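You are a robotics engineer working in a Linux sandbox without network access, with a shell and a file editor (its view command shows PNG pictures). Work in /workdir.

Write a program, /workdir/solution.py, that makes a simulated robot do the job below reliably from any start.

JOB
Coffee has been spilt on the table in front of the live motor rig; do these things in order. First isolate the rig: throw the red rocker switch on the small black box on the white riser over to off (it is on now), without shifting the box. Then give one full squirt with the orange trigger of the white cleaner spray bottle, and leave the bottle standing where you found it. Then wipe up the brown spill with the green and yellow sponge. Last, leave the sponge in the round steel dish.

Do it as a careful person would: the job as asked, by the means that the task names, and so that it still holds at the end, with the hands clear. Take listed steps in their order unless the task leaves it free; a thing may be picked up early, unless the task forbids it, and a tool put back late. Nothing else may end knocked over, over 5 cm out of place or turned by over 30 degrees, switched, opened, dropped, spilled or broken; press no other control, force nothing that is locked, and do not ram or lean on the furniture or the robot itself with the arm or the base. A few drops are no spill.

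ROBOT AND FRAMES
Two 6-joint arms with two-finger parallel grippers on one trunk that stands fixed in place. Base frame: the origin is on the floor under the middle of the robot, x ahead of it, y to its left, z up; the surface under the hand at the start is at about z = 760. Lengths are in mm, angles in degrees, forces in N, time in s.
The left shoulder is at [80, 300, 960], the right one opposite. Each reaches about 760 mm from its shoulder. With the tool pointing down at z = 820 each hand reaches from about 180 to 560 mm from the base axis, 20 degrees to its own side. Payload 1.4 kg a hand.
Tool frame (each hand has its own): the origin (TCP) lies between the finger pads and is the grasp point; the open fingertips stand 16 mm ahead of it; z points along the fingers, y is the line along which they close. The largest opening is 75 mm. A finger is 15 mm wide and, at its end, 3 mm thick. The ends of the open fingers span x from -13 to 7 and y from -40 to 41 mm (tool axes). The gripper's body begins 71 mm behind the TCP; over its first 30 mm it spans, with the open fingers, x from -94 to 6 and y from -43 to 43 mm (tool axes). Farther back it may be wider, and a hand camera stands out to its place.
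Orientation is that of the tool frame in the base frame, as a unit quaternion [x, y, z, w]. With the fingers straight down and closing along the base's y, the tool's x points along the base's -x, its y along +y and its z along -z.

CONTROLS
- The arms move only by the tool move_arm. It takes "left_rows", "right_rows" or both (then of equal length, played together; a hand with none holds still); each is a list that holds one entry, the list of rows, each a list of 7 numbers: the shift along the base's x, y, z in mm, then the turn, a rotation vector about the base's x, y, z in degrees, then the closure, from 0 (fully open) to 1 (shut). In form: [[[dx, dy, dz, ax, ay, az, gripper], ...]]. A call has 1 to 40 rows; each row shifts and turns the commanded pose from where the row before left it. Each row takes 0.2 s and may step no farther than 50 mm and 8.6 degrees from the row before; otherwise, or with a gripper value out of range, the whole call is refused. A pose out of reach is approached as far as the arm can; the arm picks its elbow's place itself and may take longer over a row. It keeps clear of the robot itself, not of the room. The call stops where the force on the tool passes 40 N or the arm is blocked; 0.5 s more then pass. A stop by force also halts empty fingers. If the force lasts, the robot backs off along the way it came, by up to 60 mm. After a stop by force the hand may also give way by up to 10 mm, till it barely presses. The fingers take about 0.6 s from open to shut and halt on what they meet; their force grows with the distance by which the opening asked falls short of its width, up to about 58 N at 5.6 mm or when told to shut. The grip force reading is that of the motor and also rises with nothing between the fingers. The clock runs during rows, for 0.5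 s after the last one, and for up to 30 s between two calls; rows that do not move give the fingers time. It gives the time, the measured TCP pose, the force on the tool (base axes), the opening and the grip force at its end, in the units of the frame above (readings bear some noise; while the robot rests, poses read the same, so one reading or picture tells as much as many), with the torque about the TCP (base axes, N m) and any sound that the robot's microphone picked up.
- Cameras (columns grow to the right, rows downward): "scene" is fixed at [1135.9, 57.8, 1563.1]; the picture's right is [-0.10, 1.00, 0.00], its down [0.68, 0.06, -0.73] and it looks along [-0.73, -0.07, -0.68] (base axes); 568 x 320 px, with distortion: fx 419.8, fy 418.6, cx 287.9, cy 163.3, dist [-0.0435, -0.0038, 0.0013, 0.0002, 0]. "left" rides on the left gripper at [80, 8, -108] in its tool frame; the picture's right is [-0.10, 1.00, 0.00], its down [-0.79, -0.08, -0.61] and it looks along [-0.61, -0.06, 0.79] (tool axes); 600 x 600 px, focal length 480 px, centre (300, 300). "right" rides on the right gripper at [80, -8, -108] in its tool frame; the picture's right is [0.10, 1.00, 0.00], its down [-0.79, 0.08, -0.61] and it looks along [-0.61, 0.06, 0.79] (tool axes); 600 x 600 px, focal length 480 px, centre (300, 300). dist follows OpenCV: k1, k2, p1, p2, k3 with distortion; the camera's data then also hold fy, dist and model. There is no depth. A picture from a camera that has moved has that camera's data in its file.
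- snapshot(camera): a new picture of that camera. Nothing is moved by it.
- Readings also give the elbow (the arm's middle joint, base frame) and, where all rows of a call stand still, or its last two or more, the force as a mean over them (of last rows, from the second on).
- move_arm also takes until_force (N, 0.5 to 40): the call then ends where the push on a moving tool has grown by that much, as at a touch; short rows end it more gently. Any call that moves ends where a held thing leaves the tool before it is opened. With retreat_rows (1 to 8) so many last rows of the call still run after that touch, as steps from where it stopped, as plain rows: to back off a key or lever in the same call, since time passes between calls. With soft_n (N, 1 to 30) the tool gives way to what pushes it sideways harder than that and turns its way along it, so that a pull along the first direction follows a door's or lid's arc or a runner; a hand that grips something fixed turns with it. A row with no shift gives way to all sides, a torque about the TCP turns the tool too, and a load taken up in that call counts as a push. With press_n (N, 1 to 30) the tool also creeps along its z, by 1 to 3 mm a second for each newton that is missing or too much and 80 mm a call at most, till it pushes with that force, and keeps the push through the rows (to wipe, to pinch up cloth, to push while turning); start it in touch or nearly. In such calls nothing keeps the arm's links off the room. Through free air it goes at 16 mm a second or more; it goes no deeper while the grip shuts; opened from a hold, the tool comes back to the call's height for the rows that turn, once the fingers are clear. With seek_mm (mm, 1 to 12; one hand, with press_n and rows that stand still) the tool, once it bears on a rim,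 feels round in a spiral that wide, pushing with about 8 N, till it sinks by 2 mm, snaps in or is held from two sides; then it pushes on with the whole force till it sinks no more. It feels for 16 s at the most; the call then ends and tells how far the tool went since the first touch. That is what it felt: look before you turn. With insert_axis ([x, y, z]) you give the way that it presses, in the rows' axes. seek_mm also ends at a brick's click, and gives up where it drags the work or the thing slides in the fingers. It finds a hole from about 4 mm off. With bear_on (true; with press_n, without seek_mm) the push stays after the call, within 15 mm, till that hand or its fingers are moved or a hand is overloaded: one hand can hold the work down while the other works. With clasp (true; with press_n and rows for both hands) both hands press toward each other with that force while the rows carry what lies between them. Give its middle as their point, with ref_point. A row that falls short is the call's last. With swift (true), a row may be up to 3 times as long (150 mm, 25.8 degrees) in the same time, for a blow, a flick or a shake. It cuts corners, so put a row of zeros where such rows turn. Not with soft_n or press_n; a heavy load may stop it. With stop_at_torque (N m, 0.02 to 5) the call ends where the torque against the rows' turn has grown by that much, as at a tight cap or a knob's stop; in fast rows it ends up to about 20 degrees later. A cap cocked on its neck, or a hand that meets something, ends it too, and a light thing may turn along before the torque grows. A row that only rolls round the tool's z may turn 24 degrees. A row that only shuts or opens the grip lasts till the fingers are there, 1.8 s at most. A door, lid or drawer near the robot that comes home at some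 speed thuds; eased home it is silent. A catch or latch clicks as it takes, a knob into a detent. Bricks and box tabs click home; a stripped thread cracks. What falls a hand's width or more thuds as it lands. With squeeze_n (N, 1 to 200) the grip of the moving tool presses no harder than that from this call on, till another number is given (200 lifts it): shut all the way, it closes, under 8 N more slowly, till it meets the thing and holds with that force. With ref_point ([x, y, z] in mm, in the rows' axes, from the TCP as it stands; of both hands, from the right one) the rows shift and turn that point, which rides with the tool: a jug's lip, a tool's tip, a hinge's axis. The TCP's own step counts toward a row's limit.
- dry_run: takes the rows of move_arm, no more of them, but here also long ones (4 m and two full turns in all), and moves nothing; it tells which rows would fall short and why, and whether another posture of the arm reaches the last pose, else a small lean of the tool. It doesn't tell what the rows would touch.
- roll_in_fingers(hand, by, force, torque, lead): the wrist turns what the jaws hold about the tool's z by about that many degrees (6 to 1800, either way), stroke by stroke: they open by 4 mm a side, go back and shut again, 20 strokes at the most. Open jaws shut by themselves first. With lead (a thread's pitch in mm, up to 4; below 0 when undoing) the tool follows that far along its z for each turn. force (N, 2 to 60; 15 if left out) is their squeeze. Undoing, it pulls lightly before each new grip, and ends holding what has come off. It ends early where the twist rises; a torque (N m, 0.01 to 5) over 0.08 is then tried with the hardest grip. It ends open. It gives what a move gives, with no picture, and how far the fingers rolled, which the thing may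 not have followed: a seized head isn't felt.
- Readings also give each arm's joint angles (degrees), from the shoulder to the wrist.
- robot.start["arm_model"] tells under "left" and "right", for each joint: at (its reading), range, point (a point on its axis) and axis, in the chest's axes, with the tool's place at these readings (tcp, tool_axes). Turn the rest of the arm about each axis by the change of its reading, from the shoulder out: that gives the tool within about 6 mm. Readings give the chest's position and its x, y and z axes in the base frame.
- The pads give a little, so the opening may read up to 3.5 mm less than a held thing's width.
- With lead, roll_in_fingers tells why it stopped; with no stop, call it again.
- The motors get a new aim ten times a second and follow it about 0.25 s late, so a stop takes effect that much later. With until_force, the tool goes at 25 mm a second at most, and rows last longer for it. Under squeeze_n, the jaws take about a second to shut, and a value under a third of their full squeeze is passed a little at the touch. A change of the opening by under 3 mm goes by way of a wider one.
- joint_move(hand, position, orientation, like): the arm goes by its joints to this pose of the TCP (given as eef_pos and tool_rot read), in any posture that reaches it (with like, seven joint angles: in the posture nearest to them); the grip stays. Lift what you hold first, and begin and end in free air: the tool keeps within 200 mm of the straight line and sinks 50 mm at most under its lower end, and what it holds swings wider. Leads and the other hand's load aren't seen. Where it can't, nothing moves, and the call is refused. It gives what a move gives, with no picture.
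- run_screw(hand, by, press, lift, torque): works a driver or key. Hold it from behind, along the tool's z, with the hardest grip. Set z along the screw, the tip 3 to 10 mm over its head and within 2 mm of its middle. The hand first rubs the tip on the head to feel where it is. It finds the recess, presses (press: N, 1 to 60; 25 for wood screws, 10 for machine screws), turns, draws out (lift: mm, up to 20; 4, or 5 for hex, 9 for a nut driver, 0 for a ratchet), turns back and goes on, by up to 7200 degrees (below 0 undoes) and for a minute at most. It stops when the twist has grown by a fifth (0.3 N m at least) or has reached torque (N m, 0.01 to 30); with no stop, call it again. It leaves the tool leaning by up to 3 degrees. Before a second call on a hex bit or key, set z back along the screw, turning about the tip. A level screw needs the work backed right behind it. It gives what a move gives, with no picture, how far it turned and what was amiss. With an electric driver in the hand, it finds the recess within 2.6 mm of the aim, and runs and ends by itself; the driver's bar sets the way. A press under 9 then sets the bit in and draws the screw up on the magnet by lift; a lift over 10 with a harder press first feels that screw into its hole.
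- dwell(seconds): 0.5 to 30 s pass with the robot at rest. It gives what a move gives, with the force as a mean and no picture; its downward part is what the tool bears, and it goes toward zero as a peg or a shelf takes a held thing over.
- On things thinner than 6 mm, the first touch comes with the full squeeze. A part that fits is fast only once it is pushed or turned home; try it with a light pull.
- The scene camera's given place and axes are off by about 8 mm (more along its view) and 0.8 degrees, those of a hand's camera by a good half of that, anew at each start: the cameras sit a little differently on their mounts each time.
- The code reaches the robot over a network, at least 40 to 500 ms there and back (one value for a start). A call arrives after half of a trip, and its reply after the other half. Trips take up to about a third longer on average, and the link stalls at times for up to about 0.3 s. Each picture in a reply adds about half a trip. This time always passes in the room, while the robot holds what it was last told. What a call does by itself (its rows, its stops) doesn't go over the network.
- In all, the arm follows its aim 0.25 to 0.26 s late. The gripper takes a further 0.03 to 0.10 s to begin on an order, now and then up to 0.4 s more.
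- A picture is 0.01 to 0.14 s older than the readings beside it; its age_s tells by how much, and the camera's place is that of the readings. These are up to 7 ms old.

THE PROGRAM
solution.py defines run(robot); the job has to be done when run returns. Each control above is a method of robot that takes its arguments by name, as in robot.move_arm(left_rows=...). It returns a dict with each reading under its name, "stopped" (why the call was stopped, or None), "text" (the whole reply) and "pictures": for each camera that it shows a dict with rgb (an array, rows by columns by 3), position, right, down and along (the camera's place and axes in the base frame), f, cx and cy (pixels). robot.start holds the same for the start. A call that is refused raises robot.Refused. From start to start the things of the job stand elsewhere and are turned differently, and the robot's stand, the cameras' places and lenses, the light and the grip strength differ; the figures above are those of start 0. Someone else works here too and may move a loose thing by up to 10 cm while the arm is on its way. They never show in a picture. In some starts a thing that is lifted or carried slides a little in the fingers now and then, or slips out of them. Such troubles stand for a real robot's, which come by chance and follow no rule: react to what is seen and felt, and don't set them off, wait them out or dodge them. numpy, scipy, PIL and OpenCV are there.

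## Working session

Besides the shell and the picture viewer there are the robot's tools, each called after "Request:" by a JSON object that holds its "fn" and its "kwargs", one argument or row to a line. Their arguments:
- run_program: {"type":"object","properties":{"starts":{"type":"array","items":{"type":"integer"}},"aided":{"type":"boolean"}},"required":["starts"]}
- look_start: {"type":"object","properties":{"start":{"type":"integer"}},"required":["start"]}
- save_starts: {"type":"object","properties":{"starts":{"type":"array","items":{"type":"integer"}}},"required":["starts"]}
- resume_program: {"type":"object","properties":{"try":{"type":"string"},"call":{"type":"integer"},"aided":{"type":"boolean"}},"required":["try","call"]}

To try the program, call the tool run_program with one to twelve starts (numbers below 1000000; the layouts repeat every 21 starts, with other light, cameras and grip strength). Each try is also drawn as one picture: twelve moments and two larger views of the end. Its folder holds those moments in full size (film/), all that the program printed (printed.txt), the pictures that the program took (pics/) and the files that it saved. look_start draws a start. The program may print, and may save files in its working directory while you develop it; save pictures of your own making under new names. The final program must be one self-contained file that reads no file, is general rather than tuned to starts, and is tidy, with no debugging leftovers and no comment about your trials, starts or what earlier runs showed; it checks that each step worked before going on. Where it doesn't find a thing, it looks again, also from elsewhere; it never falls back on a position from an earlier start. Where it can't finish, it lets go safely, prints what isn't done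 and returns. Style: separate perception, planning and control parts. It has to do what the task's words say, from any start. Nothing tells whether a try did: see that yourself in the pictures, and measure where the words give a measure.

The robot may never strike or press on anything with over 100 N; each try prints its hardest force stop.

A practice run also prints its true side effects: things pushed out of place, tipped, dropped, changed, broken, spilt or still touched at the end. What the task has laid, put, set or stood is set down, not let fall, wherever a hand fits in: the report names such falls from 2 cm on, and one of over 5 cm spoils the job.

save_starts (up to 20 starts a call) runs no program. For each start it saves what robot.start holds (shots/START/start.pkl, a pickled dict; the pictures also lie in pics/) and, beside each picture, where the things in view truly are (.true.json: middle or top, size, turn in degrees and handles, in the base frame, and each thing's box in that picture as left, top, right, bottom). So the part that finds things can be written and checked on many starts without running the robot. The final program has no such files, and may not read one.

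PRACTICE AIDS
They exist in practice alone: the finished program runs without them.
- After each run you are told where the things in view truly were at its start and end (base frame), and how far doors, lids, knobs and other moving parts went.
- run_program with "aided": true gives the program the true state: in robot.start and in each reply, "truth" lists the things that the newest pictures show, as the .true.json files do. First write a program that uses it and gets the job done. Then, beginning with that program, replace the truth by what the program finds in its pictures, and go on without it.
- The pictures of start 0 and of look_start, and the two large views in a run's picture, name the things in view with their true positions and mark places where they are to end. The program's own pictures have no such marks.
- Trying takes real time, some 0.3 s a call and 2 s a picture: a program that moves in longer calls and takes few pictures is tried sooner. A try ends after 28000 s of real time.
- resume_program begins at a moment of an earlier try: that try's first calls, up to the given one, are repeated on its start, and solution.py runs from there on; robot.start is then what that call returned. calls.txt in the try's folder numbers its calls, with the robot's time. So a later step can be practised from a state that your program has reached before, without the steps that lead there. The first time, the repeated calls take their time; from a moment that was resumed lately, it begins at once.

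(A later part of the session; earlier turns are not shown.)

```bash
cd /workdir && cat src/50_plans* src/60_control*
```

```text
# ======================================================================================
# Planning: the poses for each step
# ======================================================================================

# The edge of the shut fingertips that comes down first when they are tilted, in the tool frame.
FINGERTIP = np.array([5.5, 0.0, 16.0])
# The rocker is pressed this far from its pivot, where its raised end stands this high over the pivot.
ROCKER_LEVER, ROCKER_TOP = 8.5, 7.4
# Where the fingers take the spray head, in its own frame: across the collar and the trigger, clear of the head.
TRIGGER_GRIP = np.array([15.0, 0.0, -13.0])
SPONGE_GRIP_DEPTH = 6.0
SPONGE_HELD_Z = SPONGE.level - SPONGE_GRIP_DEPTH
CARRY_LIFT = 20.0
WIPE_MARGIN = 12.0


@dataclass
class Plan:
    """Poses for one arm, how well they suit it (below 0: not at all), and the tilt of its fingers."""
    side: str
    poses: list
    score: float
    tilt: float = 0.0


def choose(space, options, state=(0.0, 0.0, 0.0, 0.0)):
    """The best of these options; each is (poses in the frame of a thing in this state, cost, tilt)."""
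    ease = space.ease([[pose.on(state) for pose in poses] for poses, _, _ in options])
    scores = np.where(ease > 0.0, ease * np.exp([-cost for _, cost, _ in options]), ease)
    poses, _, tilt = options[int(np.argmax(scores))]
    return Plan(space.chain.side, poses, float(scores.max()), tilt)


def park_pose(chain):
    """The arm swung out to its own side, which leaves the table to the other."""
    yaw = 40.0 * np.sign(chain.shoulder[1])
    return Pose(np.r_[chain.shoulder[:2], 1000.0] + 200.0 * heading(yaw), facing(yaw, 8.0))


def lookouts(chain, tall):
    """Poses from which a hand sees the table, or (tall) what stands high over it; the likeliest first."""
    inward = -np.sign(chain.shoulder[1])
    if tall:
        stands = [(310, 80, 1070, 8, 52), (330, 150, 1070, 25, 48), (310, 0, 1090, -8, 55), (320, 170, 1090, 5, 40),
                  (310, 110, 1090, 45, 55), (300, 0, 1090, -30, 55)]
    else:
        stands = [(270, 170, 1040, 20, 15), (250, 40, 1010, 0, 0), (290, 40, 1060, 0, 25), (250, 200, 1010, 35, 0),
                  (260, -60, 1020, -20, 8), (330, 230, 1070, 35, 25)]
    return [Pose(np.array([x, chain.shoulder[1] + inward * y, z]), facing(inward * yaw, tilt))
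            for x, y, z, yaw, tilt in stands]


def plan_look(space, mount, point, distance):
    """A pose that has this point in the part of the picture that the fingers leave free."""
    sight = mount.place + distance * turn(-Y_AXIS * 18.5) @ UP
    options = []
    for swing, tilt, farther in product(range(-45, 46, 15), range(0, 46, 5), (0.0, 60.0)):
        rot = facing(space.chain.bearing(point) + swing, tilt)
        options.append(([Pose(point - rot @ (sight + farther * UP), rot)],
                        0.004 * abs(swing) + 0.008 * abs(tilt - 20) + 0.004 * farther, tilt))
    return choose(space, options)


def plan_press(space, switch):
    """Stations on the way to the rocker, the last with the fingertips on its middle, as high as its raised end."""
    options = []
    for swing, tilt in product(range(-30, 31, 10), range(25, 76, 5)):
        yaw = space.chain.bearing(switch) + swing - switch[3]
        rot = facing(yaw, tilt)
        touch = Pose(ROCKER_TOP * UP - rot @ FINGERTIP, rot)
        poses = [touch.shifted(shift) for shift in (rot @ [10, 0, -115], rot @ [-5, 0, -58], 22 * UP, 0 * UP)]
        options.append((poses, 0.012 * abs(tilt - 35) + 0.004 * abs(swing), tilt))
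    return choose(space, options, switch)


def plan_squeeze(space, bottle):
    """Stations on the way to the spray head, the last with the open fingers beside its collar and trigger."""
    options = []
    for yaw, swing, tilt, slack in product((-90, 90), (-10, 0, 10), (90, 85, 80, 75), (0, 12, 25)):
        ahead = heading(yaw + swing)
        grip = Pose(TRIGGER_GRIP - 9.0 * ahead - 0.2 * (90 - tilt) * UP, facing(yaw + swing, tilt))
        far = Pose(grip.place - (100.0 - slack) * ahead + slack * UP, facing(yaw + swing, tilt - slack))
        options.append(([far, grip.shifted(-50.0 * ahead), grip.shifted(-26.0 * ahead), grip],
                        0.03 * (90 - tilt) + 0.03 * abs(swing) + 0.003 * slack, tilt))
    return choose(space, options, bottle)


def held_sponge(tilt, points):
    """Points given from the middle of the sponge's top, in the frame of the tool that holds it at this tilt."""
    return (np.asarray(points, float) + SPONGE_GRIP_DEPTH * UP) @ facing(0.0, tilt)


def sponge_load(tilt):
    middles = held_sponge(tilt, grid((-28.0, 0.0, 28.0), (-14.0, 14.0), (-SPONGE.height / 2,)))
    return np.c_[middles, np.full(len(middles), 18.0)]


def sponge_bounds(tilt):
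    """Corner points of a box, in the tool frame, that holds the sponge even if it has slid in the fingers."""
    return held_sponge(tilt, grid((-60.0, 60.0), (-38.0, 38.0), (8.0, -SPONGE.height - 8.0)))


def plan_grasp(space, sponge, tilt):
    """Stations on the way down to the sponge, the last with the open fingers beside its long sides."""
    options = []
    for yaw, cant in product((0, 180), (-20, -10, 0, 10, 20)):
        grip = Pose(-SPONGE_GRIP_DEPTH * UP, facing(yaw, tilt, cant))
        poses = [grip.shifted(up * UP - back * heading(yaw)) for up, back in ((100, 35), (58, 8), (30, 0), (0, 0))]
        options.append((poses, 0.04 * abs(cant), tilt))
    return choose(space, options, sponge)


def plan_wipe(space, spill, tilt, margin):
    """The two ends of each lane over the spill, in turn; the sponge's long side leads."""
    options = []
    for swing, overrun in product(range(-60, 61, 10), (margin, margin - 15.0, margin - 30.0)):
        yaw = space.chain.bearing(spill.middle) + swing
        frame = turn(UP * yaw)
        (near, right, _), (far, left, _) = (spill.outline @ frame).min(axis=0), (spill.outline @ frame).max(axis=0)
        reach = max((far - near) / 2 + margin - 0.35 * SPONGE.length, 8.0)
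        lanes = (near + far) / 2 + np.linspace(-reach, reach, 2 + int(reach // 25.0))
        ends = (right - overrun, left + overrun)[::-int(np.sign(space.chain.shoulder[1]))]
        poses = [Pose(frame @ [lane, end, SPONGE_HELD_Z], facing(yaw, tilt)) for lane in lanes for end in ends]
        options.append((poses, 0.005 * abs(swing) + 0.015 * (margin - overrun), tilt))
    return choose(space, options)


def plan_stand_off(space, spill, dish, tilt):
    """A pose with the sponge just over the table on the dish's side, out of the other hand's view of the spill."""
    options = []
    for swing, distance in product(range(-75, 76, 15), (150.0, 180.0)):
        place = spill.middle + distance * heading(yaw_of(dish[:3] - spill.middle) + swing)
        place[2] = SPONGE_HELD_Z + CARRY_LIFT
        options.append(([Pose(place, facing(space.chain.bearing(place), tilt))], 0.004 * abs(swing), tilt))
    return choose(space, options)


def plan_set_down(space, dish, tilt):
    """Poses with the sponge over the dish and on its floor, in the dish's own frame."""
    options = []
    for swing, lean in product(range(-60, 61, 15), (0, 8, 16)):
        rot = facing(space.chain.bearing(dish) + swing - dish[3], tilt + lean)
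        floor = Pose((SPONGE_HELD_Z - TABLE_Z - DISH.depth + 0.4 * lean) * UP, rot)
        over = floor.shifted((DISH.depth + 18.0 + 0.4 * lean) * UP)
        options.append(([over, floor], 0.004 * abs(swing) + 0.04 * lean, tilt))
    return choose(space, options, dish)


def looks_round_dish(space, over):
    """The pose over the dish's last place, then others near it from which to look past the held sponge."""
    ahead = heading(space.chain.bearing(over.place))
    poses = [over.shifted(up * UP - back * ahead + left * np.cross(UP, ahead))
             for up, back, left in ((25, 60, 0), (25, 130, 0), (25, 50, 70), (25, 50, -70), (25, -50, 0))]
    return [over] + [pose for pose, ease in zip(poses, space.ease([[pose] for pose in poses])) if ease > 0.0]


def plan_sponge_work(space_for, sponge, spill, dish):
    """The grasp that also lets the arm reach the dish and, if there is one, wipe the spill.

    `space_for(thing, tilt)` gives the arm's space when it works at that thing, holding the sponge at that tilt.
    """
    plans = []
    for tilt in (10, 18, 25, 32, 38):
        plan = plan_grasp(space_for(SPONGE, None), sponge, tilt)
        plan.score = min(plan.score, plan_set_down(space_for(DISH, tilt), dish, tilt).score)
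        if spill is not None:
            plan.score = min(plan.score, plan_wipe(space_for(None, tilt), spill, tilt, WIPE_MARGIN).score)
        plan.score *= np.exp(-0.015 * abs(tilt - 22) * np.sign(plan.score))
        plans.append(plan)
    return max(plans, key=lambda plan: plan.score)
# ======================================================================================
# Control
# ======================================================================================

FAST, STEADY, SLOW = 36.0, 16.0, 8.0
SWING = 7.5
MOST_ROWS = 40
STILL = (np.zeros(3), np.zeros(3))
LEVEL = np.array([1.0, 1.0, 0.0])
LEAST_HOLD = 15.0


def steps_along(shift, pace, swing=(0.0, 0.0, 0.0)):
    """Even (shift, turn) steps that add up to this shift and turn."""
    count = int(np.ceil(max(np.linalg.norm(shift) / pace, np.linalg.norm(swing) / SWING, 1.0)))
    return [(np.divide(shift, count), np.divide(swing, count))] * count


class Arm:
    """One arm with its hand and camera. `readings` is shared by both arms and always holds the newest."""

    def __init__(self, robot, readings, side):
        self.robot, self.readings, self.side = robot, readings, side
        self.chain = Chain(robot.start, side)
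        self.closure = 0.0
        self.lean = np.zeros(3)
        self.held_tilt = None
        first = View(robot.start["pictures"][side], self._read_pose())
        mount = calibrate_mount(first)
        self.mount, self.calibrated = mount or first.mount, mount is not None

    def _read_pose(self):
        return (np.array(self.readings[f"{self.side}_eef_pos"], float),
                Rotation.from_quat(self.readings[f"{self.side}_tool_rot"]).as_matrix())

    @property
    def pose(self):
        """The tool's pose as read, turned by the lean that its camera has shown."""
        place, rot = self._read_pose()
        return Pose(place, turn(self.lean) @ rot)

    @property
    def gap(self):
        return float(self.readings[f"{self.side}_finger_gap"])

    @property
    def posture(self):
        return np.array(self.readings[f"{self.side}_joint angles"], float)[self.chain.live]

    def rest(self):
        """Waits until the arm has stopped swaying."""
        for _ in range(6):
            before = self.pose.place
            self.send([STILL])
            if np.linalg.norm(self.pose.place - before) < 0.7:
                return

    def look(self):
        self.rest()
        picture = self.robot.snapshot(camera=self.side)["pictures"][self.side]
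        if not self.calibrated and self.gap > FULL_GAP - 2.0:
            mount = calibrate_mount(View(picture, self._read_pose()))
            self.mount, self.calibrated = mount or self.mount, mount is not None
        held = None if self.held_tilt is None else sponge_bounds(self.held_tilt)
        view = View(picture, self._read_pose(), self.mount, self.gap, held)
        view.lean = self.lean
        return view

    def _call(self, steps, **options):
        rows = [[*map(float, shift), *map(float, swing), self.closure] for shift, swing in steps]
        try:
            reply = self.robot.move_arm(**{f"{self.side}_rows": [rows]}, **options)
        except self.robot.Refused as refusal:
            raise Blocked(f"a move of the {self.side} arm was refused: {refusal}") from refusal
        self.readings.update(reply)
        return reply

    def send(self, steps, **options):
        """Plays (shift, turn) steps up to the first call that is stopped, and gives the last reply."""
        for first in range(0, len(steps), MOST_ROWS):
            reply = self._call(steps[first:first + MOST_ROWS], **options)
            if self.held_tilt is not None and reply["stopped"]:
                self._call([STILL] * 6)
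            if self.held_tilt is not None and self.gap < LEAST_HOLD:
                self.held_tilt = None
                raise Slipped("the sponge has slipped out of the fingers")
            if reply["stopped"]:
                break
        return reply

    def shift(self, shift, pace=SLOW):
        """Shifts the commanded pose, wherever the tool has got to."""
        return self.send(steps_along(shift, pace))

    def follow(self, poses, pace=FAST):
        """Goes through these poses in straight lines."""
        steps = []
        for here, there in zip([self.pose] + poses, poses):
            steps += steps_along(there.place - here.place, pace, rotvec_of(there.rot @ here.rot.T))
        reply = self.send(steps)
        if reply["stopped"]:
            raise Blocked(f"the {self.side} arm was stopped: {reply['stopped']}")
        if "out of reach" in reply["text"] and np.linalg.norm(self.pose.place - poses[-1].place) > 20.0:
            raise Blocked(f"the {self.side} arm fell short")

    def glide(self, start, goal, stride):
        """Follows the line between two poses in short calls, each of which also makes up for the miss so far.

        This keeps the tool on the line, where the joints' friction would throw it off in a long call.
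        """
        for share in np.linspace(0.0, 1.0, start.steps_to(goal, stride, SWING) + 1)[1:]:
            self.follow([start.toward(goal, share)], stride / 3.0)

    def settle(self, pose, tolerance, pace=SLOW, tries=4):
        """Goes to a pose, and makes up for what the soft joints leave of the way."""
        for _ in range(tries):
            self.follow([pose], pace)
            if np.linalg.norm(self.pose.place - pose.place) < tolerance:
                return

    def grip(self, closure, force=200.0, shift=(0.0, 0.0, 0.0)):
        """Opens (0) or shuts (1) the fingers with at most this force, while the hand makes this shift."""
        self.closure = closure
        return self.send([(np.divide(shift, 4), np.zeros(3))] * 4 + [STILL] * 4, squeeze_n=force)

    def push_down(self, spot, most_force):
        """Presses the shut fingertips straight down on a spot until it clicks, and lifts them again.

        The soft joints would let the tips slide outward, so each step leans back by as much.
        """
        step_force = 0.7
        harder = -step_force * self.chain.give(self.pose) @ UP
        sent = np.zeros(3)
        for step in [(spot - self.pose.point(FINGERTIP)) * UP] + [harder] * int(most_force / step_force):
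            step = step + 0.7 * (spot - self.pose.point(FINGERTIP)) * LEVEL
            reply = self.shift(step)
            sent += step
            if reply["stopped"] or "click" in reply.get("heard", "") or (spot - self.pose.point(FINGERTIP))[2] > 13.0:
                break
        self.shift(10.0 * UP - sent, STEADY)

    def scrub(self, lanes, force):
        """Presses the sponge on the table from just over the first lane, and rubs each lane to and fro.

        The sponge trails the commanded pose, so each stroke is sent farther by as much as the last fell short.
        """
        pressing = (self.pose.place - lanes[0][0].place) * UP + force * self.chain.give(lanes[0][0]) @ UP
        aim, lag, drift = self.pose.place * LEVEL, 14.0, np.zeros(3)
        self.shift(-pressing)
        for start, end in lanes:
            for here, there in ((start.place, end.place), (end.place, start.place)):
                along = (there - here) / np.linalg.norm(there - here)
                goal = (there + lag * along + drift) * LEVEL
                ahead = ((goal - aim) @ along) * along
                self.send(steps_along(goal - aim - ahead, STEADY) + steps_along(ahead, STEADY))
                aim, short = goal, (there - self.pose.place) * LEVEL
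                lag = np.clip(lag + 0.6 * short @ along, 0.0, 30.0)
                drift = np.clip(drift + 0.6 * (short - (short @ along) * along), -20.0, 20.0)
        self.shift((self.pose.place - aim) * LEVEL + pressing + 10.0 * UP, STEADY)
```

```bash
cd /workdir && cat src/70_job*
```

```text
# ======================================================================================
# The job
# ======================================================================================

TRIGGER_FORCE = 35.0
# The fingers' opening when they have pulled the trigger all the way to the collar.
PULLED_GAPS = (46.0, 54.0)
SPONGE_FORCE, PINCH_FORCE = 8.0, 5.0
CLEAN_AREA = 120.0
TABLE_REACH = 660.0


class Room:
    """What is known of the things, and how the arms get about among them and look for them."""

    def __init__(self, robot):
        readings = dict(robot.start)
        self.arms = {side: Arm(robot, readings, side) for side in SIDES}
        self.trackers = {thing: Tracker(thing, self.possible) for thing in (SWITCH, BOTTLE, SPONGE, DISH)}

    def state(self, thing):
        return self.trackers[thing].state

    def possible(self, thing, place):
        """Whether a thing can be at this place: all but the switch stand near the arms and before the riser."""
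        if thing is SWITCH:
            return True
        near = min(flat_distance(place, arm.chain.shoulder) for arm in self.arms.values()) < TABLE_REACH
        switch = self.state(SWITCH)
        return near and (switch is None or riser_block(switch).distance(np.r_[place[:2], TABLE_Z + 1.0]) > 0.0)

    def other(self, arm):
        return next(other for other in self.arms.values() if other is not arm)

    def space(self, arm, at=None, tilt=None, alone=False):
        """The arm among all that is in its way but the thing it works at.

        With a tilt, it holds the sponge so; alone, it takes the other arm to be parked.
        """
        other = self.other(arm)
        tilt = arm.held_tilt if tilt is None else tilt
        posture = other.chain.solve([park_pose(other.chain)])[0][0] if alone else other.posture
        blocks = trunk_blocks([arm.chain, other.chain]) + [other.chain.outline(posture)]
        if self.state(SWITCH) is not None:
            blocks.append(rig_block(self.state(SWITCH), 90.0, 150.0))
        carried = tilt is not None or other.held_tilt is not None
        spared = {at, SPONGE} if carried else {at}
        if at is SPONGE and flat_distance(self.state(SPONGE), self.state(DISH)) < 30.0:
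            spared.add(DISH)
        for thing, tracker in self.trackers.items():
            if tracker.state is not None and thing not in spared:
                blocks += blocks_of(thing, tracker.state)
        if tilt is None:
            return Space(arm.chain, arm.lean, blocks)
        return Space(arm.chain, arm.lean, blocks, 45.0, sponge_load(tilt))

    def travel(self, arm, pose):
        arm.follow(self.space(arm).route(arm.pose, pose))

    @staticmethod
    def is_parked(arm):
        return np.linalg.norm(arm.pose.place - park_pose(arm.chain).place) < 25.0

    def park(self, arm):
        if not self.is_parked(arm):
            self.travel(arm, park_pose(arm.chain))

    def withdraw(self):
        """Draws both hands back from where they stand before it lifts them, as nothing is known of the room yet."""
        for arm in self.arms.values():
            here, park = arm.pose, park_pose(arm.chain)
            arm.follow([here.shifted([min(park.place[0] + 40.0 - here.place[0], 0.0), 0.0, 30.0]), park])

    def note(self, arm, view, thing):
        """Takes in what a view of this arm's shows of a thing, and tells whether it shows it."""
        seen = self.trackers[thing].update(view)
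        if seen:
            arm.lean = view.lean
        return seen

    def look_afresh(self, arm, thing):
        """The state of a thing that may have been touched, as the arm sees it from where it is; else None."""
        self.trackers[thing].forget_views()
        return self.state(thing) if self.note(arm, arm.look(), thing) else None

    def views_round(self, first, tall):
        """Views from one lookout after another, of this arm first and then of the other."""
        for arm in (first, self.other(first)):
            if arm.held_tilt is not None:
                continue
            if self.other(arm).held_tilt is None:
                self.park(self.other(arm))
            for pose in lookouts(arm.chain, tall):
                if self.space(arm).ease([[pose]])[0] > 0.0:
                    with suppress(Blocked):
                        self.travel(arm, pose)
                    yield arm, arm.look()
            self.park(arm)

    def view_of(self, arm, point, distance):
        """A view of a point on the table, from about this distance if the arm can get there."""
        plan = plan_look(self.space(arm), arm.mount, point, distance)
        if plan.score > 0.0:
            with suppress(Blocked):
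                self.travel(arm, plan.poses[0])
        return arm.look()

    def views_of(self, arm, point):
        return (self.view_of(arm, point, distance) for distance in (280.0, 350.0, 420.0))

    def search(self, things, first):
        """Looks round until all these things have been seen afresh."""
        missing = list(things)
        for arm, view in self.views_round(first, tall=things[0] in (SWITCH, BOTTLE)):
            missing = [thing for thing in missing if not self.note(arm, view, thing)]
            if not missing:
                return
        raise Trouble(f"the {missing[0].name} can't be found")

    def close_in(self, thing, make_plan, arms, stations):
        """Brings the fittest of these arms through a plan's first stations, looking at each.

        If a look tells of other facts than those the plan was made for, the arm backs off and gets a new plan.
        """
        arm = None
        for _ in range(9):
            plans = {each: make_plan(each) for each in arms}
            arm = max(plans, key=lambda each: plans[each].score * (1.4 if each is arm else 1.0))
            plan, lean, passed = plans[arm], arm.lean, []
            if plan.score < 0.0:
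                raise Trouble(f"the {thing.name} is out of reach")
            self.park(self.other(arm))
            for k, station in enumerate(plan.poses[:stations]):
                expected = self.state(thing)
                if k == 0:
                    self.travel(arm, station.on(expected))
                else:
                    arm.glide(plan.poses[k - 1].on(expected), station.on(expected), 14.0 / k)
                passed.append(station.on(expected))
                seen = self.note(arm, arm.look(), thing)
                if not seen or flat_distance(self.state(thing), expected) > 12.0:
                    break
                if k == 0 and np.linalg.norm(arm.lean - lean) > 2.0:
                    break
            else:
                return arm, plan
            if passed[1:]:
                arm.follow(passed[-2::-1], STEADY)
            if not seen and not self.note(arm, arm.look(), thing):
                self.search([thing], arm)
        raise Trouble(f"the hand can't get to the {thing.name}")


class Job:
    """The four steps. Each returns only when it has seen or felt that it worked."""

    def __init__(self, robot):
        self.room = Room(robot)
        self.left, self.right = (self.room.arms[side] for side in SIDES)
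        self.wiper = None

    def isolate_rig(self):
        room, tracker = self.room, self.room.trackers[SWITCH]
        room.withdraw()
        room.search([BOTTLE, SWITCH], self.right)
        off_end = None
        for most_force in (7.0, 9.0, 11.0, 11.0):
            with self.recovering():
                arm, plan = room.close_in(
                    SWITCH, lambda arm: plan_press(room.space(arm, SWITCH, alone=True), tracker.state),
                    room.arms.values(), 2)
                off_end = off_end or np.sign(tracker.state[4])
                if off_end * tracker.state[4] > 0.0:
                    self.press_rocker(arm, plan, off_end * ROCKER_LEVER * X_AXIS, most_force)
                seen = room.note(arm, arm.look(), SWITCH)
                arm.follow([plan.poses[0].on(tracker.state)])
                if seen and off_end * tracker.state[4] < -5.0:
                    return
        raise Trouble("the rocker doesn't go over")

    def squirt(self):
        room, tracker = self.room, self.room.trackers[BOTTLE]
        pulled = False
        for _ in range(4):
            with self.recovering():
                arm, plan = room.close_in(
                    BOTTLE, lambda arm: plan_squeeze(room.space(arm, BOTTLE, alone=True), tracker.state),
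                    room.arms.values(), 3)
                found = tracker.state
                far, near, close, grip = (pose.on(found) for pose in plan.poses)
                arm.glide(close, grip, 4.0)
                # The hand yields toward the collar as the fingers shut, so that the bottle stays put.
                toward_collar = -5.5 * heading(found[3])
                reply = arm.grip(1.0, TRIGGER_FORCE, toward_collar)
                pulled = "click" in reply.get("heard", "") or PULLED_GAPS[0] < arm.gap < PULLED_GAPS[1]
                arm.grip(0.0, TRIGGER_FORCE, -toward_collar)
                arm.glide(grip, near, 7.0)
                arm.follow([far])
                if room.look_afresh(arm, BOTTLE) is None:
                    room.search([BOTTLE], arm)
                if flat_distance(tracker.state, found) > 35.0:
                    print("The bottle no longer stands quite where it was found.")
            if pulled:
                return
        raise Trouble("the trigger doesn't go all the way")

    def wipe(self):
        room = self.room
        spill = self.find_table_things()
        self.wiper = arm = max(room.arms.values(), key=lambda arm: self.plan_sponge(arm, spill).score)
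        helper = room.other(arm)
        room.park(arm)
        as_helper_sees = self.look_closer(helper, spill, 360.0)
        watch = helper.pose
        room.park(helper)
        spill = self.look_closer(arm, spill, 260.0)
        clean_looks = 0
        for rounds in range(9):
            with self.recovering():
                if arm.held_tilt is None:
                    self.take_sponge(spill)
                self.scrub(spill, min(3.5 + 0.5 * rounds, 5.5), min(WIPE_MARGIN + 5.0 * rounds, 25.0))
                room.travel(helper, watch)
                stain = stain_left(helper.look(), as_helper_sees)
                room.park(helper)
                clean_looks += stain is not None and stain < CLEAN_AREA
            # One more round after the table first looks clean takes up the film that is too thin to see.
            if clean_looks == 2:
                return
        raise Trouble("the table doesn't come clean")

    def put_sponge_away(self):
        room, arm = self.room, self.wiper
        for _ in range(6):
            with self.recovering():
                if arm.held_tilt is None:
                    self.take_sponge(None)
                self.set_sponge_down()
            for view in room.views_of(arm, room.state(DISH)[:3]):
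                if room.note(arm, view, DISH) and room.note(arm, view, SPONGE):
                    if lies_in_dish(room.trackers[SPONGE].latest, room.trackers[DISH].latest):
                        return room.park(arm)
                    break
        raise Trouble("the sponge doesn't come to lie in the dish")

    # ---- parts of the steps ----

    def press_rocker(self, arm, plan, lever, most_force):
        """Presses the rocker down at this place along it, and comes back to the plan's second station."""
        room, tracker = self.room, self.room.trackers[SWITCH]
        _, near, over, touch = plan.poses
        stations = [near, over.shifted(lever), touch.shifted(lever + 7.0 * UP)]
        arm.grip(1.0, 20.0)
        for start, goal, stride in zip(stations, stations[1:], (9.0, 4.0)):
            arm.glide(start.on(tracker.state), goal.on(tracker.state), stride)
            room.note(arm, arm.look(), SWITCH)
        tracker.forget_views()
        arm.push_down(placed(lever + ROCKER_TOP * UP, tracker.state), most_force)
        arm.settle(near.on(tracker.state), 8.0, STEADY, 2)
        arm.grip(0.0)

    def find_table_things(self):
        """Finds the sponge and the dish, and gives the spill."""
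        room, spill = self.room, None
        for arm, view in room.views_round(self.left, tall=False):
            for thing in (SPONGE, DISH):
                room.note(arm, view, thing)
            spill = spill or find_spill(view)
            if spill is not None and room.state(SPONGE) is not None and room.state(DISH) is not None:
                return spill
        raise Trouble("the spill, the sponge or the dish can't be found")

    def look_closer(self, arm, spill, distance):
        """The spill in terms of this arm's readings; the arm stays where it sees it with table all round."""
        for farther in (0.0, 0.0, 50.0, 100.0, 150.0):
            view = self.room.view_of(arm, spill.middle, distance + farther)
            seen = find_spill(view, spill.middle)
            spill = seen or spill
            if seen is not None and seen.in_sight(view, 22.0):
                return seen
        if seen is None:
            raise Trouble(f"the {arm.side} hand can't get a view of the spill")
        return seen

    def plan_sponge(self, arm, spill):
        room = self.room
        return plan_sponge_work(lambda at, tilt: room.space(arm, at, tilt, alone=True),
                                room.state(SPONGE), spill, room.state(DISH))

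    def take_sponge(self, spill):
        room, arm = self.room, self.wiper
        _, plan = room.close_in(SPONGE, lambda arm: self.plan_sponge(arm, spill), [arm], 3)
        found = room.state(SPONGE)
        over, grip = (pose.on(found) for pose in plan.poses[2:])
        arm.glide(over, grip, 4.0)
        if not unmoved(found, room.look_afresh(arm, SPONGE)):
            raise Blocked("the sponge doesn't lie flat between the fingers")
        arm.grip(1.0, SPONGE_FORCE)
        arm.held_tilt = plan.tilt
        room.trackers[SPONGE].forget_views()
        arm.settle(grip.shifted(CARRY_LIFT * UP), 6.0, tries=2)

    def scrub(self, spill, force, margin):
        room, arm = self.room, self.wiper
        ends = plan_wipe(room.space(arm), spill, arm.held_tilt, margin).poses
        room.travel(arm, ends[0].shifted(CARRY_LIFT * UP))
        arm.settle(ends[0].shifted(8.0 * UP), 4.0, tries=2)
        arm.scrub(list(zip(ends[::2], ends[1::2])), force)
        arm.settle(ends[-2].shifted(CARRY_LIFT * UP), 7.0, tries=2)
        room.travel(arm, plan_stand_off(room.space(arm), spill, room.state(DISH), arm.held_tilt).poses[0])

    def get_over_dish(self):
        """Brings the sponge over the middle of the dish, and gives the poses over it and on its floor."""
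        room, arm = self.room, self.wiper
        for _ in range(6):
            expected = room.state(DISH)
            plan = plan_set_down(room.space(arm, DISH), expected, arm.held_tilt)
            if plan.score < 0.0:
                raise Trouble("the dish is out of reach")
            over = plan.poses[0].on(expected)
            if arm.pose.place[2] < over.place[2] - 8.0:
                away = (arm.pose.place - over.place) * LEVEL
                if np.linalg.norm(away) > 200.0:
                    place = over.place * LEVEL + 180.0 * away / np.linalg.norm(away) + arm.pose.place * UP
                    room.travel(arm, Pose(place, facing(arm.chain.bearing(place), arm.held_tilt)))
                arm.settle(arm.pose.shifted((over.place - arm.pose.place + 4.0) * UP), 5.0, STEADY, 3)
            arm.follow(room.space(arm, DISH).route(arm.pose, over), 24.0)
            for k, pose in enumerate(looks_round_dish(room.space(arm), over)):
                arm.settle(pose, 4.0 if k == 0 else 20.0, STEADY, 2)
                if room.note(arm, arm.look(), DISH):
                    break
            else:
                room.search([DISH], room.other(arm))
                room.park(room.other(arm))
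            if k == 0 and flat_distance(room.state(DISH), expected) < 12.0:
                return [pose.on(room.state(DISH)) for pose in plan.poses]
        raise Trouble("the hand can't get over the dish")

    def set_sponge_down(self):
        arm = self.wiper
        over, floor = self.get_over_dish()
        arm.glide(over, floor, 8.0)
        self.release_sponge(floor)

    def release_sponge(self, low):
        """Lets go of the sponge at this pose, and lifts the hand off once it is seen to stay behind.

        A fingertip can catch in the foam and draw it up; a light pinch frees it.
        """
        room, arm = self.room, self.wiper
        clear = low.shifted(34.0 * UP)
        arm.held_tilt = None
        for pinches in range(4):
            if pinches:
                arm.glide(clear, low, 8.0)
                arm.grip(1.0, PINCH_FORCE)
            arm.grip(0.0)
            lying = room.look_afresh(arm, SPONGE)
            arm.glide(low, clear, 12.0)
            arm.settle(clear, 6.0, tries=2)
            if unmoved(lying, room.look_afresh(arm, SPONGE)):
                break
        arm.glide(clear, low.shifted(70.0 * UP), 12.0)

    # ---- when something goes wrong ----

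    @contextmanager
    def recovering(self):
        """Ends an attempt that has gone wrong in such a way that the next one can begin."""
        try:
            yield
        except Slipped:
            self.find_sponge_again()
        except Blocked:
            self.let_go()

    def find_sponge_again(self):
        room, arm = self.room, self.wiper
        lost = arm.pose
        arm.glide(lost, lost.shifted(70.0 * UP), 18.0)
        arm.grip(0.0)
        place = np.r_[lost.place[:2], SPONGE.level]
        if not any(room.note(arm, view, SPONGE) for view in room.views_of(arm, place)):
            room.search([SPONGE], arm)

    def let_go(self):
        """Sets down what is held, opens the fingers and takes the hands out of the way."""
        for arm in self.room.arms.values():
            with suppress(Trouble):
                if arm.held_tilt is not None:
                    low = arm.pose.shifted((SPONGE_HELD_Z - arm.pose.place[2]) * UP)
                    with suppress(Trouble):
                        arm.glide(arm.pose, low, 8.0)
                    self.release_sponge(arm.pose)
                arm.grip(0.0)
                if not self.room.is_parked(arm):
                    arm.glide(arm.pose, arm.pose.shifted(-70.0 * arm.pose.rot[:, 2]), 12.0)
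                    self.room.park(arm)


def run(robot):
    job = Job(robot)
    steps = [("switching the rig off", job.isolate_rig), ("the squirt of cleaner", job.squirt),
             ("wiping up the spill", job.wipe), ("leaving the sponge in the dish", job.put_sponge_away)]
    for k, (_, step) in enumerate(steps):
        try:
            step()
        except (Trouble, robot.Refused) as trouble:
            job.let_go()
            print(f"Stopped because {trouble}. Not done: {', '.join(name for name, _ in steps[k:])}.")
            return
    print("Done: the rig is off, one squirt is given, the spill is wiped up and the sponge lies in the dish.")
```

```bash
cd /workdir && cat src/30_things* src/35_spill*
```

```text
# ======================================================================================
# Perception: the things of the job
# ======================================================================================

def colour_peaks(view, colour, count=12):
    """Pixels at the middles of the thickest patches of a colour."""
    mask = (view.colours.match[colour] * view.clear > 0.5).astype(np.uint8)
    depth = cv2.GaussianBlur(cv2.distanceTransform(mask, cv2.DIST_L2, 5), (0, 0), 1.5)
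    peaks = []
    while len(peaks) < count and depth.max() > 1.5:
        row, column = np.unravel_index(np.argmax(depth), depth.shape)
        thickness = depth[row, column]
        _, labels = cv2.connectedComponents((depth > 0.7 * thickness).astype(np.uint8))
        rows, columns = np.nonzero(labels == labels[row, column])
        peaks.append([columns.mean(), rows.mean()])
        depth[cv2.dilate((labels == labels[row, column]).astype(np.uint8), None, iterations=int(thickness) + 1) > 0] = 0
    return np.reshape(peaks, (-1, 2))


def along_rays(view, pixels, low, high):
    """Points on the rays through these pixels that lie between two levels and near the robot."""
    points = (view.eye + view.rays(pixels)[:, None] * np.geomspace(70.0, 900.0, 60)[:, None]).reshape(-1, 3)
    return points[(points[:, 2] > low) & (points[:, 2] < high) & (np.hypot(points[:, 0], points[:, 1]) < WORK_RADIUS)]


def best_states(view, places, yaws, probes, count=3):
    """Of all these places at all these yaws, the few distinct ones at which the probes fit best.

    A probe is (points in the thing's frame, colour, 1 if it must show there or -1 if it must not).
    """
    states, scores = [], []
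    for yaw in yaws if len(places) else ():
        score = 0.0
        for points, colour, wanted in probes:
            spots = places[:, None] + np.asarray(points, float) @ turn(UP * yaw).T
            pixels = view.project(spots.reshape(-1, 3)).reshape(len(places), -1, 2)
            shown = (2.0 * view.sample(view.colours.match[colour], pixels) - 1.0) * view.sample(view.clear, pixels)
            score += wanted * shown.mean(axis=1) / len(probes)
        states.append(np.c_[places, np.full(len(places), yaw)])
        scores.append(score)
    if not states:
        return []
    states, scores, chosen = np.vstack(states), np.concatenate(scores), []
    while len(chosen) < count and scores.max() > 0.35:
        chosen.append(states[np.argmax(scores)])
        scores[np.linalg.norm(states - chosen[-1], axis=1) < 30.0] = -1.0
    return chosen


def grid(*ranges):
    return np.array(list(product(*ranges)), float)


class Switch:
    """The rocker on its box. State: the pivot, the yaw of the box's length, and the angle by which
    the rocker's end in that direction is raised."""
    name = "switch"
    level = None
    period = 180.0
    spread = (30.0, 30.0, 30.0, 15.0, 12.0)
    least_support, sure_support, sure_whole = 0.4, 0.68, 0.85
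    rocker = rounded_slab(26.9, 14.7, 1.4, -0.2, 5.0)
    box = np.vstack([rounded_slab(70.0, 32.0, 4.7, -18.3, -3.5), rounded_slab(66.0, 28.0, 2.7, -20.3, -1.5)])
    probes = [(grid((-10, -5, 0, 5, 10), (-4, 4), (0,)), "red", 1),
              (grid((-19, 19), (-4, 4), (-5,)), "red", -1),
              (grid((-30, -21, 21, 30), (-11, 11), (-10, -18)), "black", 1),
              (grid((-48, 48), (-14, 0, 14), (-24,)), "black", -1)]

    def parts(self, state):
        return [(placed(self.rocker @ turn(-Y_AXIS * state[4]).T, state), "red"), (placed(self.box, state), "black")]

    def guesses(self, view):
        places = along_rays(view, colour_peaks(view, "red"), TABLE_Z + 50.0, TABLE_Z + 200.0)
        return [np.r_[state - [0, 0, 3.0, 0], 0.0] for state in best_states(view, places, range(0, 180, 12), self.probes)]


class Bottle:
    """The orange parts of the spray head. State: the middle of the collar, and the nozzle's yaw."""
    name = "bottle"
    level = TABLE_Z + 219.0
    period = 360.0
    spread = (30.0, 30.0, 6.0, 20.0)
    least_support, sure_support, sure_whole = 0.4, 0.58, 0.7
    pieces = (disc(16.6, -8.5, 8.5), bar((35.7, 27.8), (43.9, 2.6), 7.4, 13.7),
              bar((43.9, 2.6), (41.5, -16.7), 5.5, 13.7), bar((46.0, 41.5), (57.6, 41.5), 15.0, 15.0))
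    probes = [(grid((-11, 0, 11), (0,), (-4, 4)), "orange", 1),
              ([(39, 0, 18), (41, 0, 11), (43.5, 0, 3), (43, 0, -5), (42, 0, -12)], "orange", 1),
              (grid((50, 55), (0,), (38, 45)), "orange", 1),
              ([(-24, 0, 0), (27, 0, 0), (0, 0, -26), (0, 0, 32), (20, 0, 42), (58, 0, 0), (68, 0, 42)], "orange", -1)]

    def parts(self, state):
        return [(placed(piece, state), "orange") for piece in self.pieces]

    def guesses(self, view):
        places = along_rays(view, colour_peaks(view, "orange"), self.level - 45.0, self.level + 45.0)
        return best_states(view, places, range(0, 360, 10), self.probes)


class Sponge:
    """The sponge's green top. State: its middle, and the yaw of its length."""
    name = "sponge"
    length, width, height = 92.5, 62.0, 32.0
    level = TABLE_Z + height
    period = 180.0
    spread = (30.0, 30.0, 6.0, 20.0)
    least_support, sure_support, sure_whole = 0.55, 0.75, 0.5
    top = rounded_slab(length, width, 8.3, -4.0, 0.0)
    probes = [(grid((-37, -18, 0, 18, 37), (-23, 0, 23), (0,)), "green", 1),
              (np.vstack([grid((-55, 55), (-22, 0, 22), (0,)), grid((-36, 0, 36), (-40, 40), (0,))]), "green", -1)]

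    def parts(self, state):
        return [(placed(self.top, state), "green")]

    def guesses(self, view):
        places = along_rays(view, colour_peaks(view, "green", 3), self.level - 40.0, self.level + 40.0)
        places = (places[:, None] + grid(range(-24, 25, 8), range(-24, 25, 8), (0,))).reshape(-1, 3)
        return best_states(view, places, range(0, 180, 10), self.probes, 2)


class Dish:
    """The dish's rim and the ring at the foot of its wall. State: the rim's middle, and an idle yaw."""
    name = "dish"
    radius, height, depth = 75.0, 42.0, 28.0
    level = TABLE_Z + height
    period = 1.0
    spread = (30.0, 30.0, 6.0, 1.0)
    least_support, sure_support, sure_whole = 0.6, 0.78, 0.25
    rings = ((radius, 0.0), (64.5, -30.8))

    def parts(self, state):
        return [(placed(disc(radius, z, z), state), "steel") for radius, z in self.rings]

    def guesses(self, view, pitch=2.0):
        """Looks for a ring of edges on plain ground, in the picture as it would show from straight above."""
        xs, ys = np.arange(100.0, WORK_RADIUS, pitch), np.arange(-WORK_RADIUS, WORK_RADIUS, pitch)
        spots = np.stack([*np.meshgrid(xs, ys), np.full((len(ys), len(xs)), self.level)], axis=-1)
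        pixels = view.project(spots.reshape(-1, 3)).reshape(len(ys), len(xs), 2)
        colours = view.colours
        gaudy = np.maximum(ramp(np.abs(colours.warmth), 0.25, 0.4), colours.match["green"])
        usable = cv2.erode(view.sample(view.clear * (1.0 - gaudy), pixels), np.ones((3, 3), np.uint8)) > 0.9
        usable &= np.linalg.norm(spots - view.eye, axis=2) < 3.0 * (view.eye[2] - self.level)
        shade = view.sample(cv2.GaussianBlur(colours.strength["steel"], (0, 0), 1.0), pixels)
        slope = cv2.Sobel(shade, cv2.CV_32F, 1, 0) + 1j * cv2.Sobel(shade, cv2.CV_32F, 0, 1)
        edges = usable * slope ** 2 / (np.abs(slope) ** 2 + 15.0 ** 2)
        busy = np.maximum(np.abs(edges), view.sample(view.clear * np.maximum(gaudy, colours.match["black"]), pixels))

        span = np.arange(-60, 61) * pitch
        offset = span[None, :] + 1j * span[:, None]
        around = (np.abs(offset) > 1.25 * self.radius) & (np.abs(offset) < 1.6 * self.radius)
        middle = np.abs(offset) < 0.3 * self.radius
        clutter = fftconvolve(busy, around / around.sum() + 0.5 * middle / middle.sum(), "same")
        radii, scores = self.radius * np.arange(0.83, 1.15, 0.035), []
        for radius in radii:
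            ring = np.exp(-0.5 * ((np.abs(offset) - radius) / 2.0) ** 2)
            ring = ring * np.exp(-2j * np.angle(offset)) / ring.sum()
            in_sight = np.maximum(fftconvolve(usable, np.abs(ring), "same"), 0.3)
            scores.append(fftconvolve(edges, ring, "same").real / np.sqrt(in_sight) - 0.5 * clutter)
        scores, chosen = np.array(scores), []
        while len(chosen) < 6 and scores.max() > 0.15:
            k, row, column = np.unravel_index(np.argmax(scores), scores.shape)
            chosen += [np.r_[view.eye + (spots[row, column] - view.eye) * radius / radii[k] - UP * z, 0.0]
                       for radius, z in self.rings]
            scores[:, np.linalg.norm(spots - spots[row, column], axis=2) < 12.0] = 0.0
        return chosen


SWITCH, BOTTLE, SPONGE, DISH = Switch(), Bottle(), Sponge(), Dish()


class Tracker:
    """Follows one thing from view to view, and notices if it has been moved in between."""

    def __init__(self, thing, possible):
        """`possible(thing, place)` tells whether the thing can be at a place at all."""
        self.thing, self.possible = thing, possible
        self.sightings = []
        self.unchanged = True

    @property
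    def latest(self):
        return self.sightings[-1] if self.sightings else None

    @property
    def state(self):
        return self.latest.state if self.sightings else None

    def forget_views(self):
        """The thing has been handled, so the views so far tell no more than where to look for it."""
        self.unchanged = False

    def update(self, view):
        """Takes in a new view, and tells whether that shows the thing."""
        seen = self._best_fit(view)
        if seen is None:
            return False
        older = [other for other in self.sightings[-3:] if self.unchanged and other.view.mount is view.mount]
        if older:
            state, lean, strain = adjust(self.thing, seen, older, rounds=4)
            if strain < 30.0:
                seen.state, seen.lean = state, lean
            else:
                older = []
        view.lean = seen.lean
        self.sightings, self.unchanged = older + [seen], True
        return True

    def _best_fit(self, view):
        """Where the thing was last, a weaker fit will do than elsewhere."""
        last = self.latest
        starts = self.thing.guesses(view)
        if last is not None:
            for state in starts:
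                state[3] = last.state[3] + wrap(state[3] - last.state[3], self.thing.period)
            starts.append(last.state)
        best, best_rank = None, 0.0
        for seen in (fit_shape(self.thing, state, view) for state in starts):
            near = last is not None and self._agree(seen, last)
            sure = seen.support >= self.thing.sure_support and seen.whole >= self.thing.sure_whole
            rank = (seen.support + 0.1 * near) * self.possible(self.thing, seen.state[:3])
            if (sure or near and seen.support >= self.thing.least_support) and rank > best_rank:
                best, best_rank = seen, rank
        return best

    def _agree(self, seen, last):
        """Whether two sightings differ by no more than the way between their views accounts for."""
        way = np.linalg.norm(seen.view.eye - last.view.eye)
        return (np.linalg.norm(seen.state[:3] - last.state[:3]) < 20.0 + 0.15 * way
                and abs(wrap(seen.state[3] - last.state[3], self.thing.period)) < 14.0 + 0.02 * way)


def unmoved(before, after):
    """Whether a thing was seen both times, and at the same place."""
    return before is not None and after is not None and np.linalg.norm(after[:3] - before[:3]) < 10.0


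def lies_in_dish(sponge, dish):
    """Whether two sightings in one view show the sponge down in the dish."""
    tcp = dish.view.tcp
    place = tcp + turn(dish.lean) @ turn(sponge.lean).T @ (sponge.state[:3] - tcp)
    over_floor = place[2] - SPONGE.height - (dish.state[2] - DISH.depth)
    return flat_distance(place, dish.state) < 22.0 and -20.0 < over_floor < 14.0
# ======================================================================================
# Perception: the spill
# ======================================================================================

@dataclass
class Spill:
    """The outline of a patch on the table."""
    outline: np.ndarray

    @property
    def middle(self):
        return (self.outline.min(axis=0) + self.outline.max(axis=0)) / 2

    def in_sight(self, view, border):
        """Whether this view shows all of the patch's place and so many mm of table round it."""
        spots = self.outline[:, None] + border * grid((-1, 0, 1), (-1, 0, 1), (0,))
        return bool(view.sees(view.project(spots.reshape(-1, 3))).all())


def find_spill(view, near=None):
    """The darkest even brown patch that lies on plain table (near this place, if one is given), or None."""
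    colours, best, best_shade = view.colours, None, 0.45
    mask = (colours.match["brown"] * view.clear > 0.5).astype(np.uint8)
    mask = cv2.morphologyEx(mask, cv2.MORPH_OPEN, np.ones((3, 3), np.uint8))
    for contour in cv2.findContours(mask, cv2.RETR_EXTERNAL, cv2.CHAIN_APPROX_NONE)[0]:
        spill = Spill(view.on_level(contour[:, 0].astype(float), TABLE_Z))
        area = cv2.contourArea(spill.outline[:, :2].astype(np.float32))
        steep = flat_distance(spill.middle, view.eye) < 2.6 * (view.eye[2] - TABLE_Z)
        if not 1500.0 < area < 30000.0 or not steep or near is not None and flat_distance(spill.middle, near) > 110.0:
            continue
        patch = cv2.drawContours(np.zeros_like(mask), [contour], 0, 1, cv2.FILLED)
        ring = cv2.dilate(patch, None, iterations=8) > cv2.dilate(patch, None, iterations=4)
        ring &= view.clear > 0
        if ring.sum() < 20:
            continue
        plain = np.mean((np.abs(colours.warmth[ring]) < 0.25) & (colours.light[ring] > 0.4))
        darkest, middling, lightest = np.percentile(colours.light[patch > 0], (10, 50, 90))
        shade = middling / np.median(colours.light[ring])
        if plain > 0.75 and lightest - darkest < 0.9 * middling and shade < best_shade:
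            best, best_shade = spill, shade
    return best


def stain_left(view, spill, pitch=2.0):
    """The area (mm2) on and round a spill's place that still has its tint; None if the place isn't in sight."""
    span = np.arange(-120.0, 120.1, pitch)
    spots = spill.middle + grid(span, span, (0.0,))
    outline = spill.outline[:, :2].astype(np.float32)
    outside = -np.array([cv2.pointPolygonTest(outline, spot, True) for spot in spots[:, :2].tolist()])
    pixels = view.project(spots)
    seen = view.sees(pixels)
    warmth = view.sample(cv2.GaussianBlur(view.colours.warmth, (0, 0), 2.0), pixels)
    near, around = seen & (outside < 18.0), seen & (outside > 18.0) & (outside < 45.0)
    if seen[outside < 8.0].mean() < 0.98:
        return None
    excess = warmth[near] - np.median(warmth[around])
    return float(np.sum(excess > 0.035) * pitch ** 2)
```

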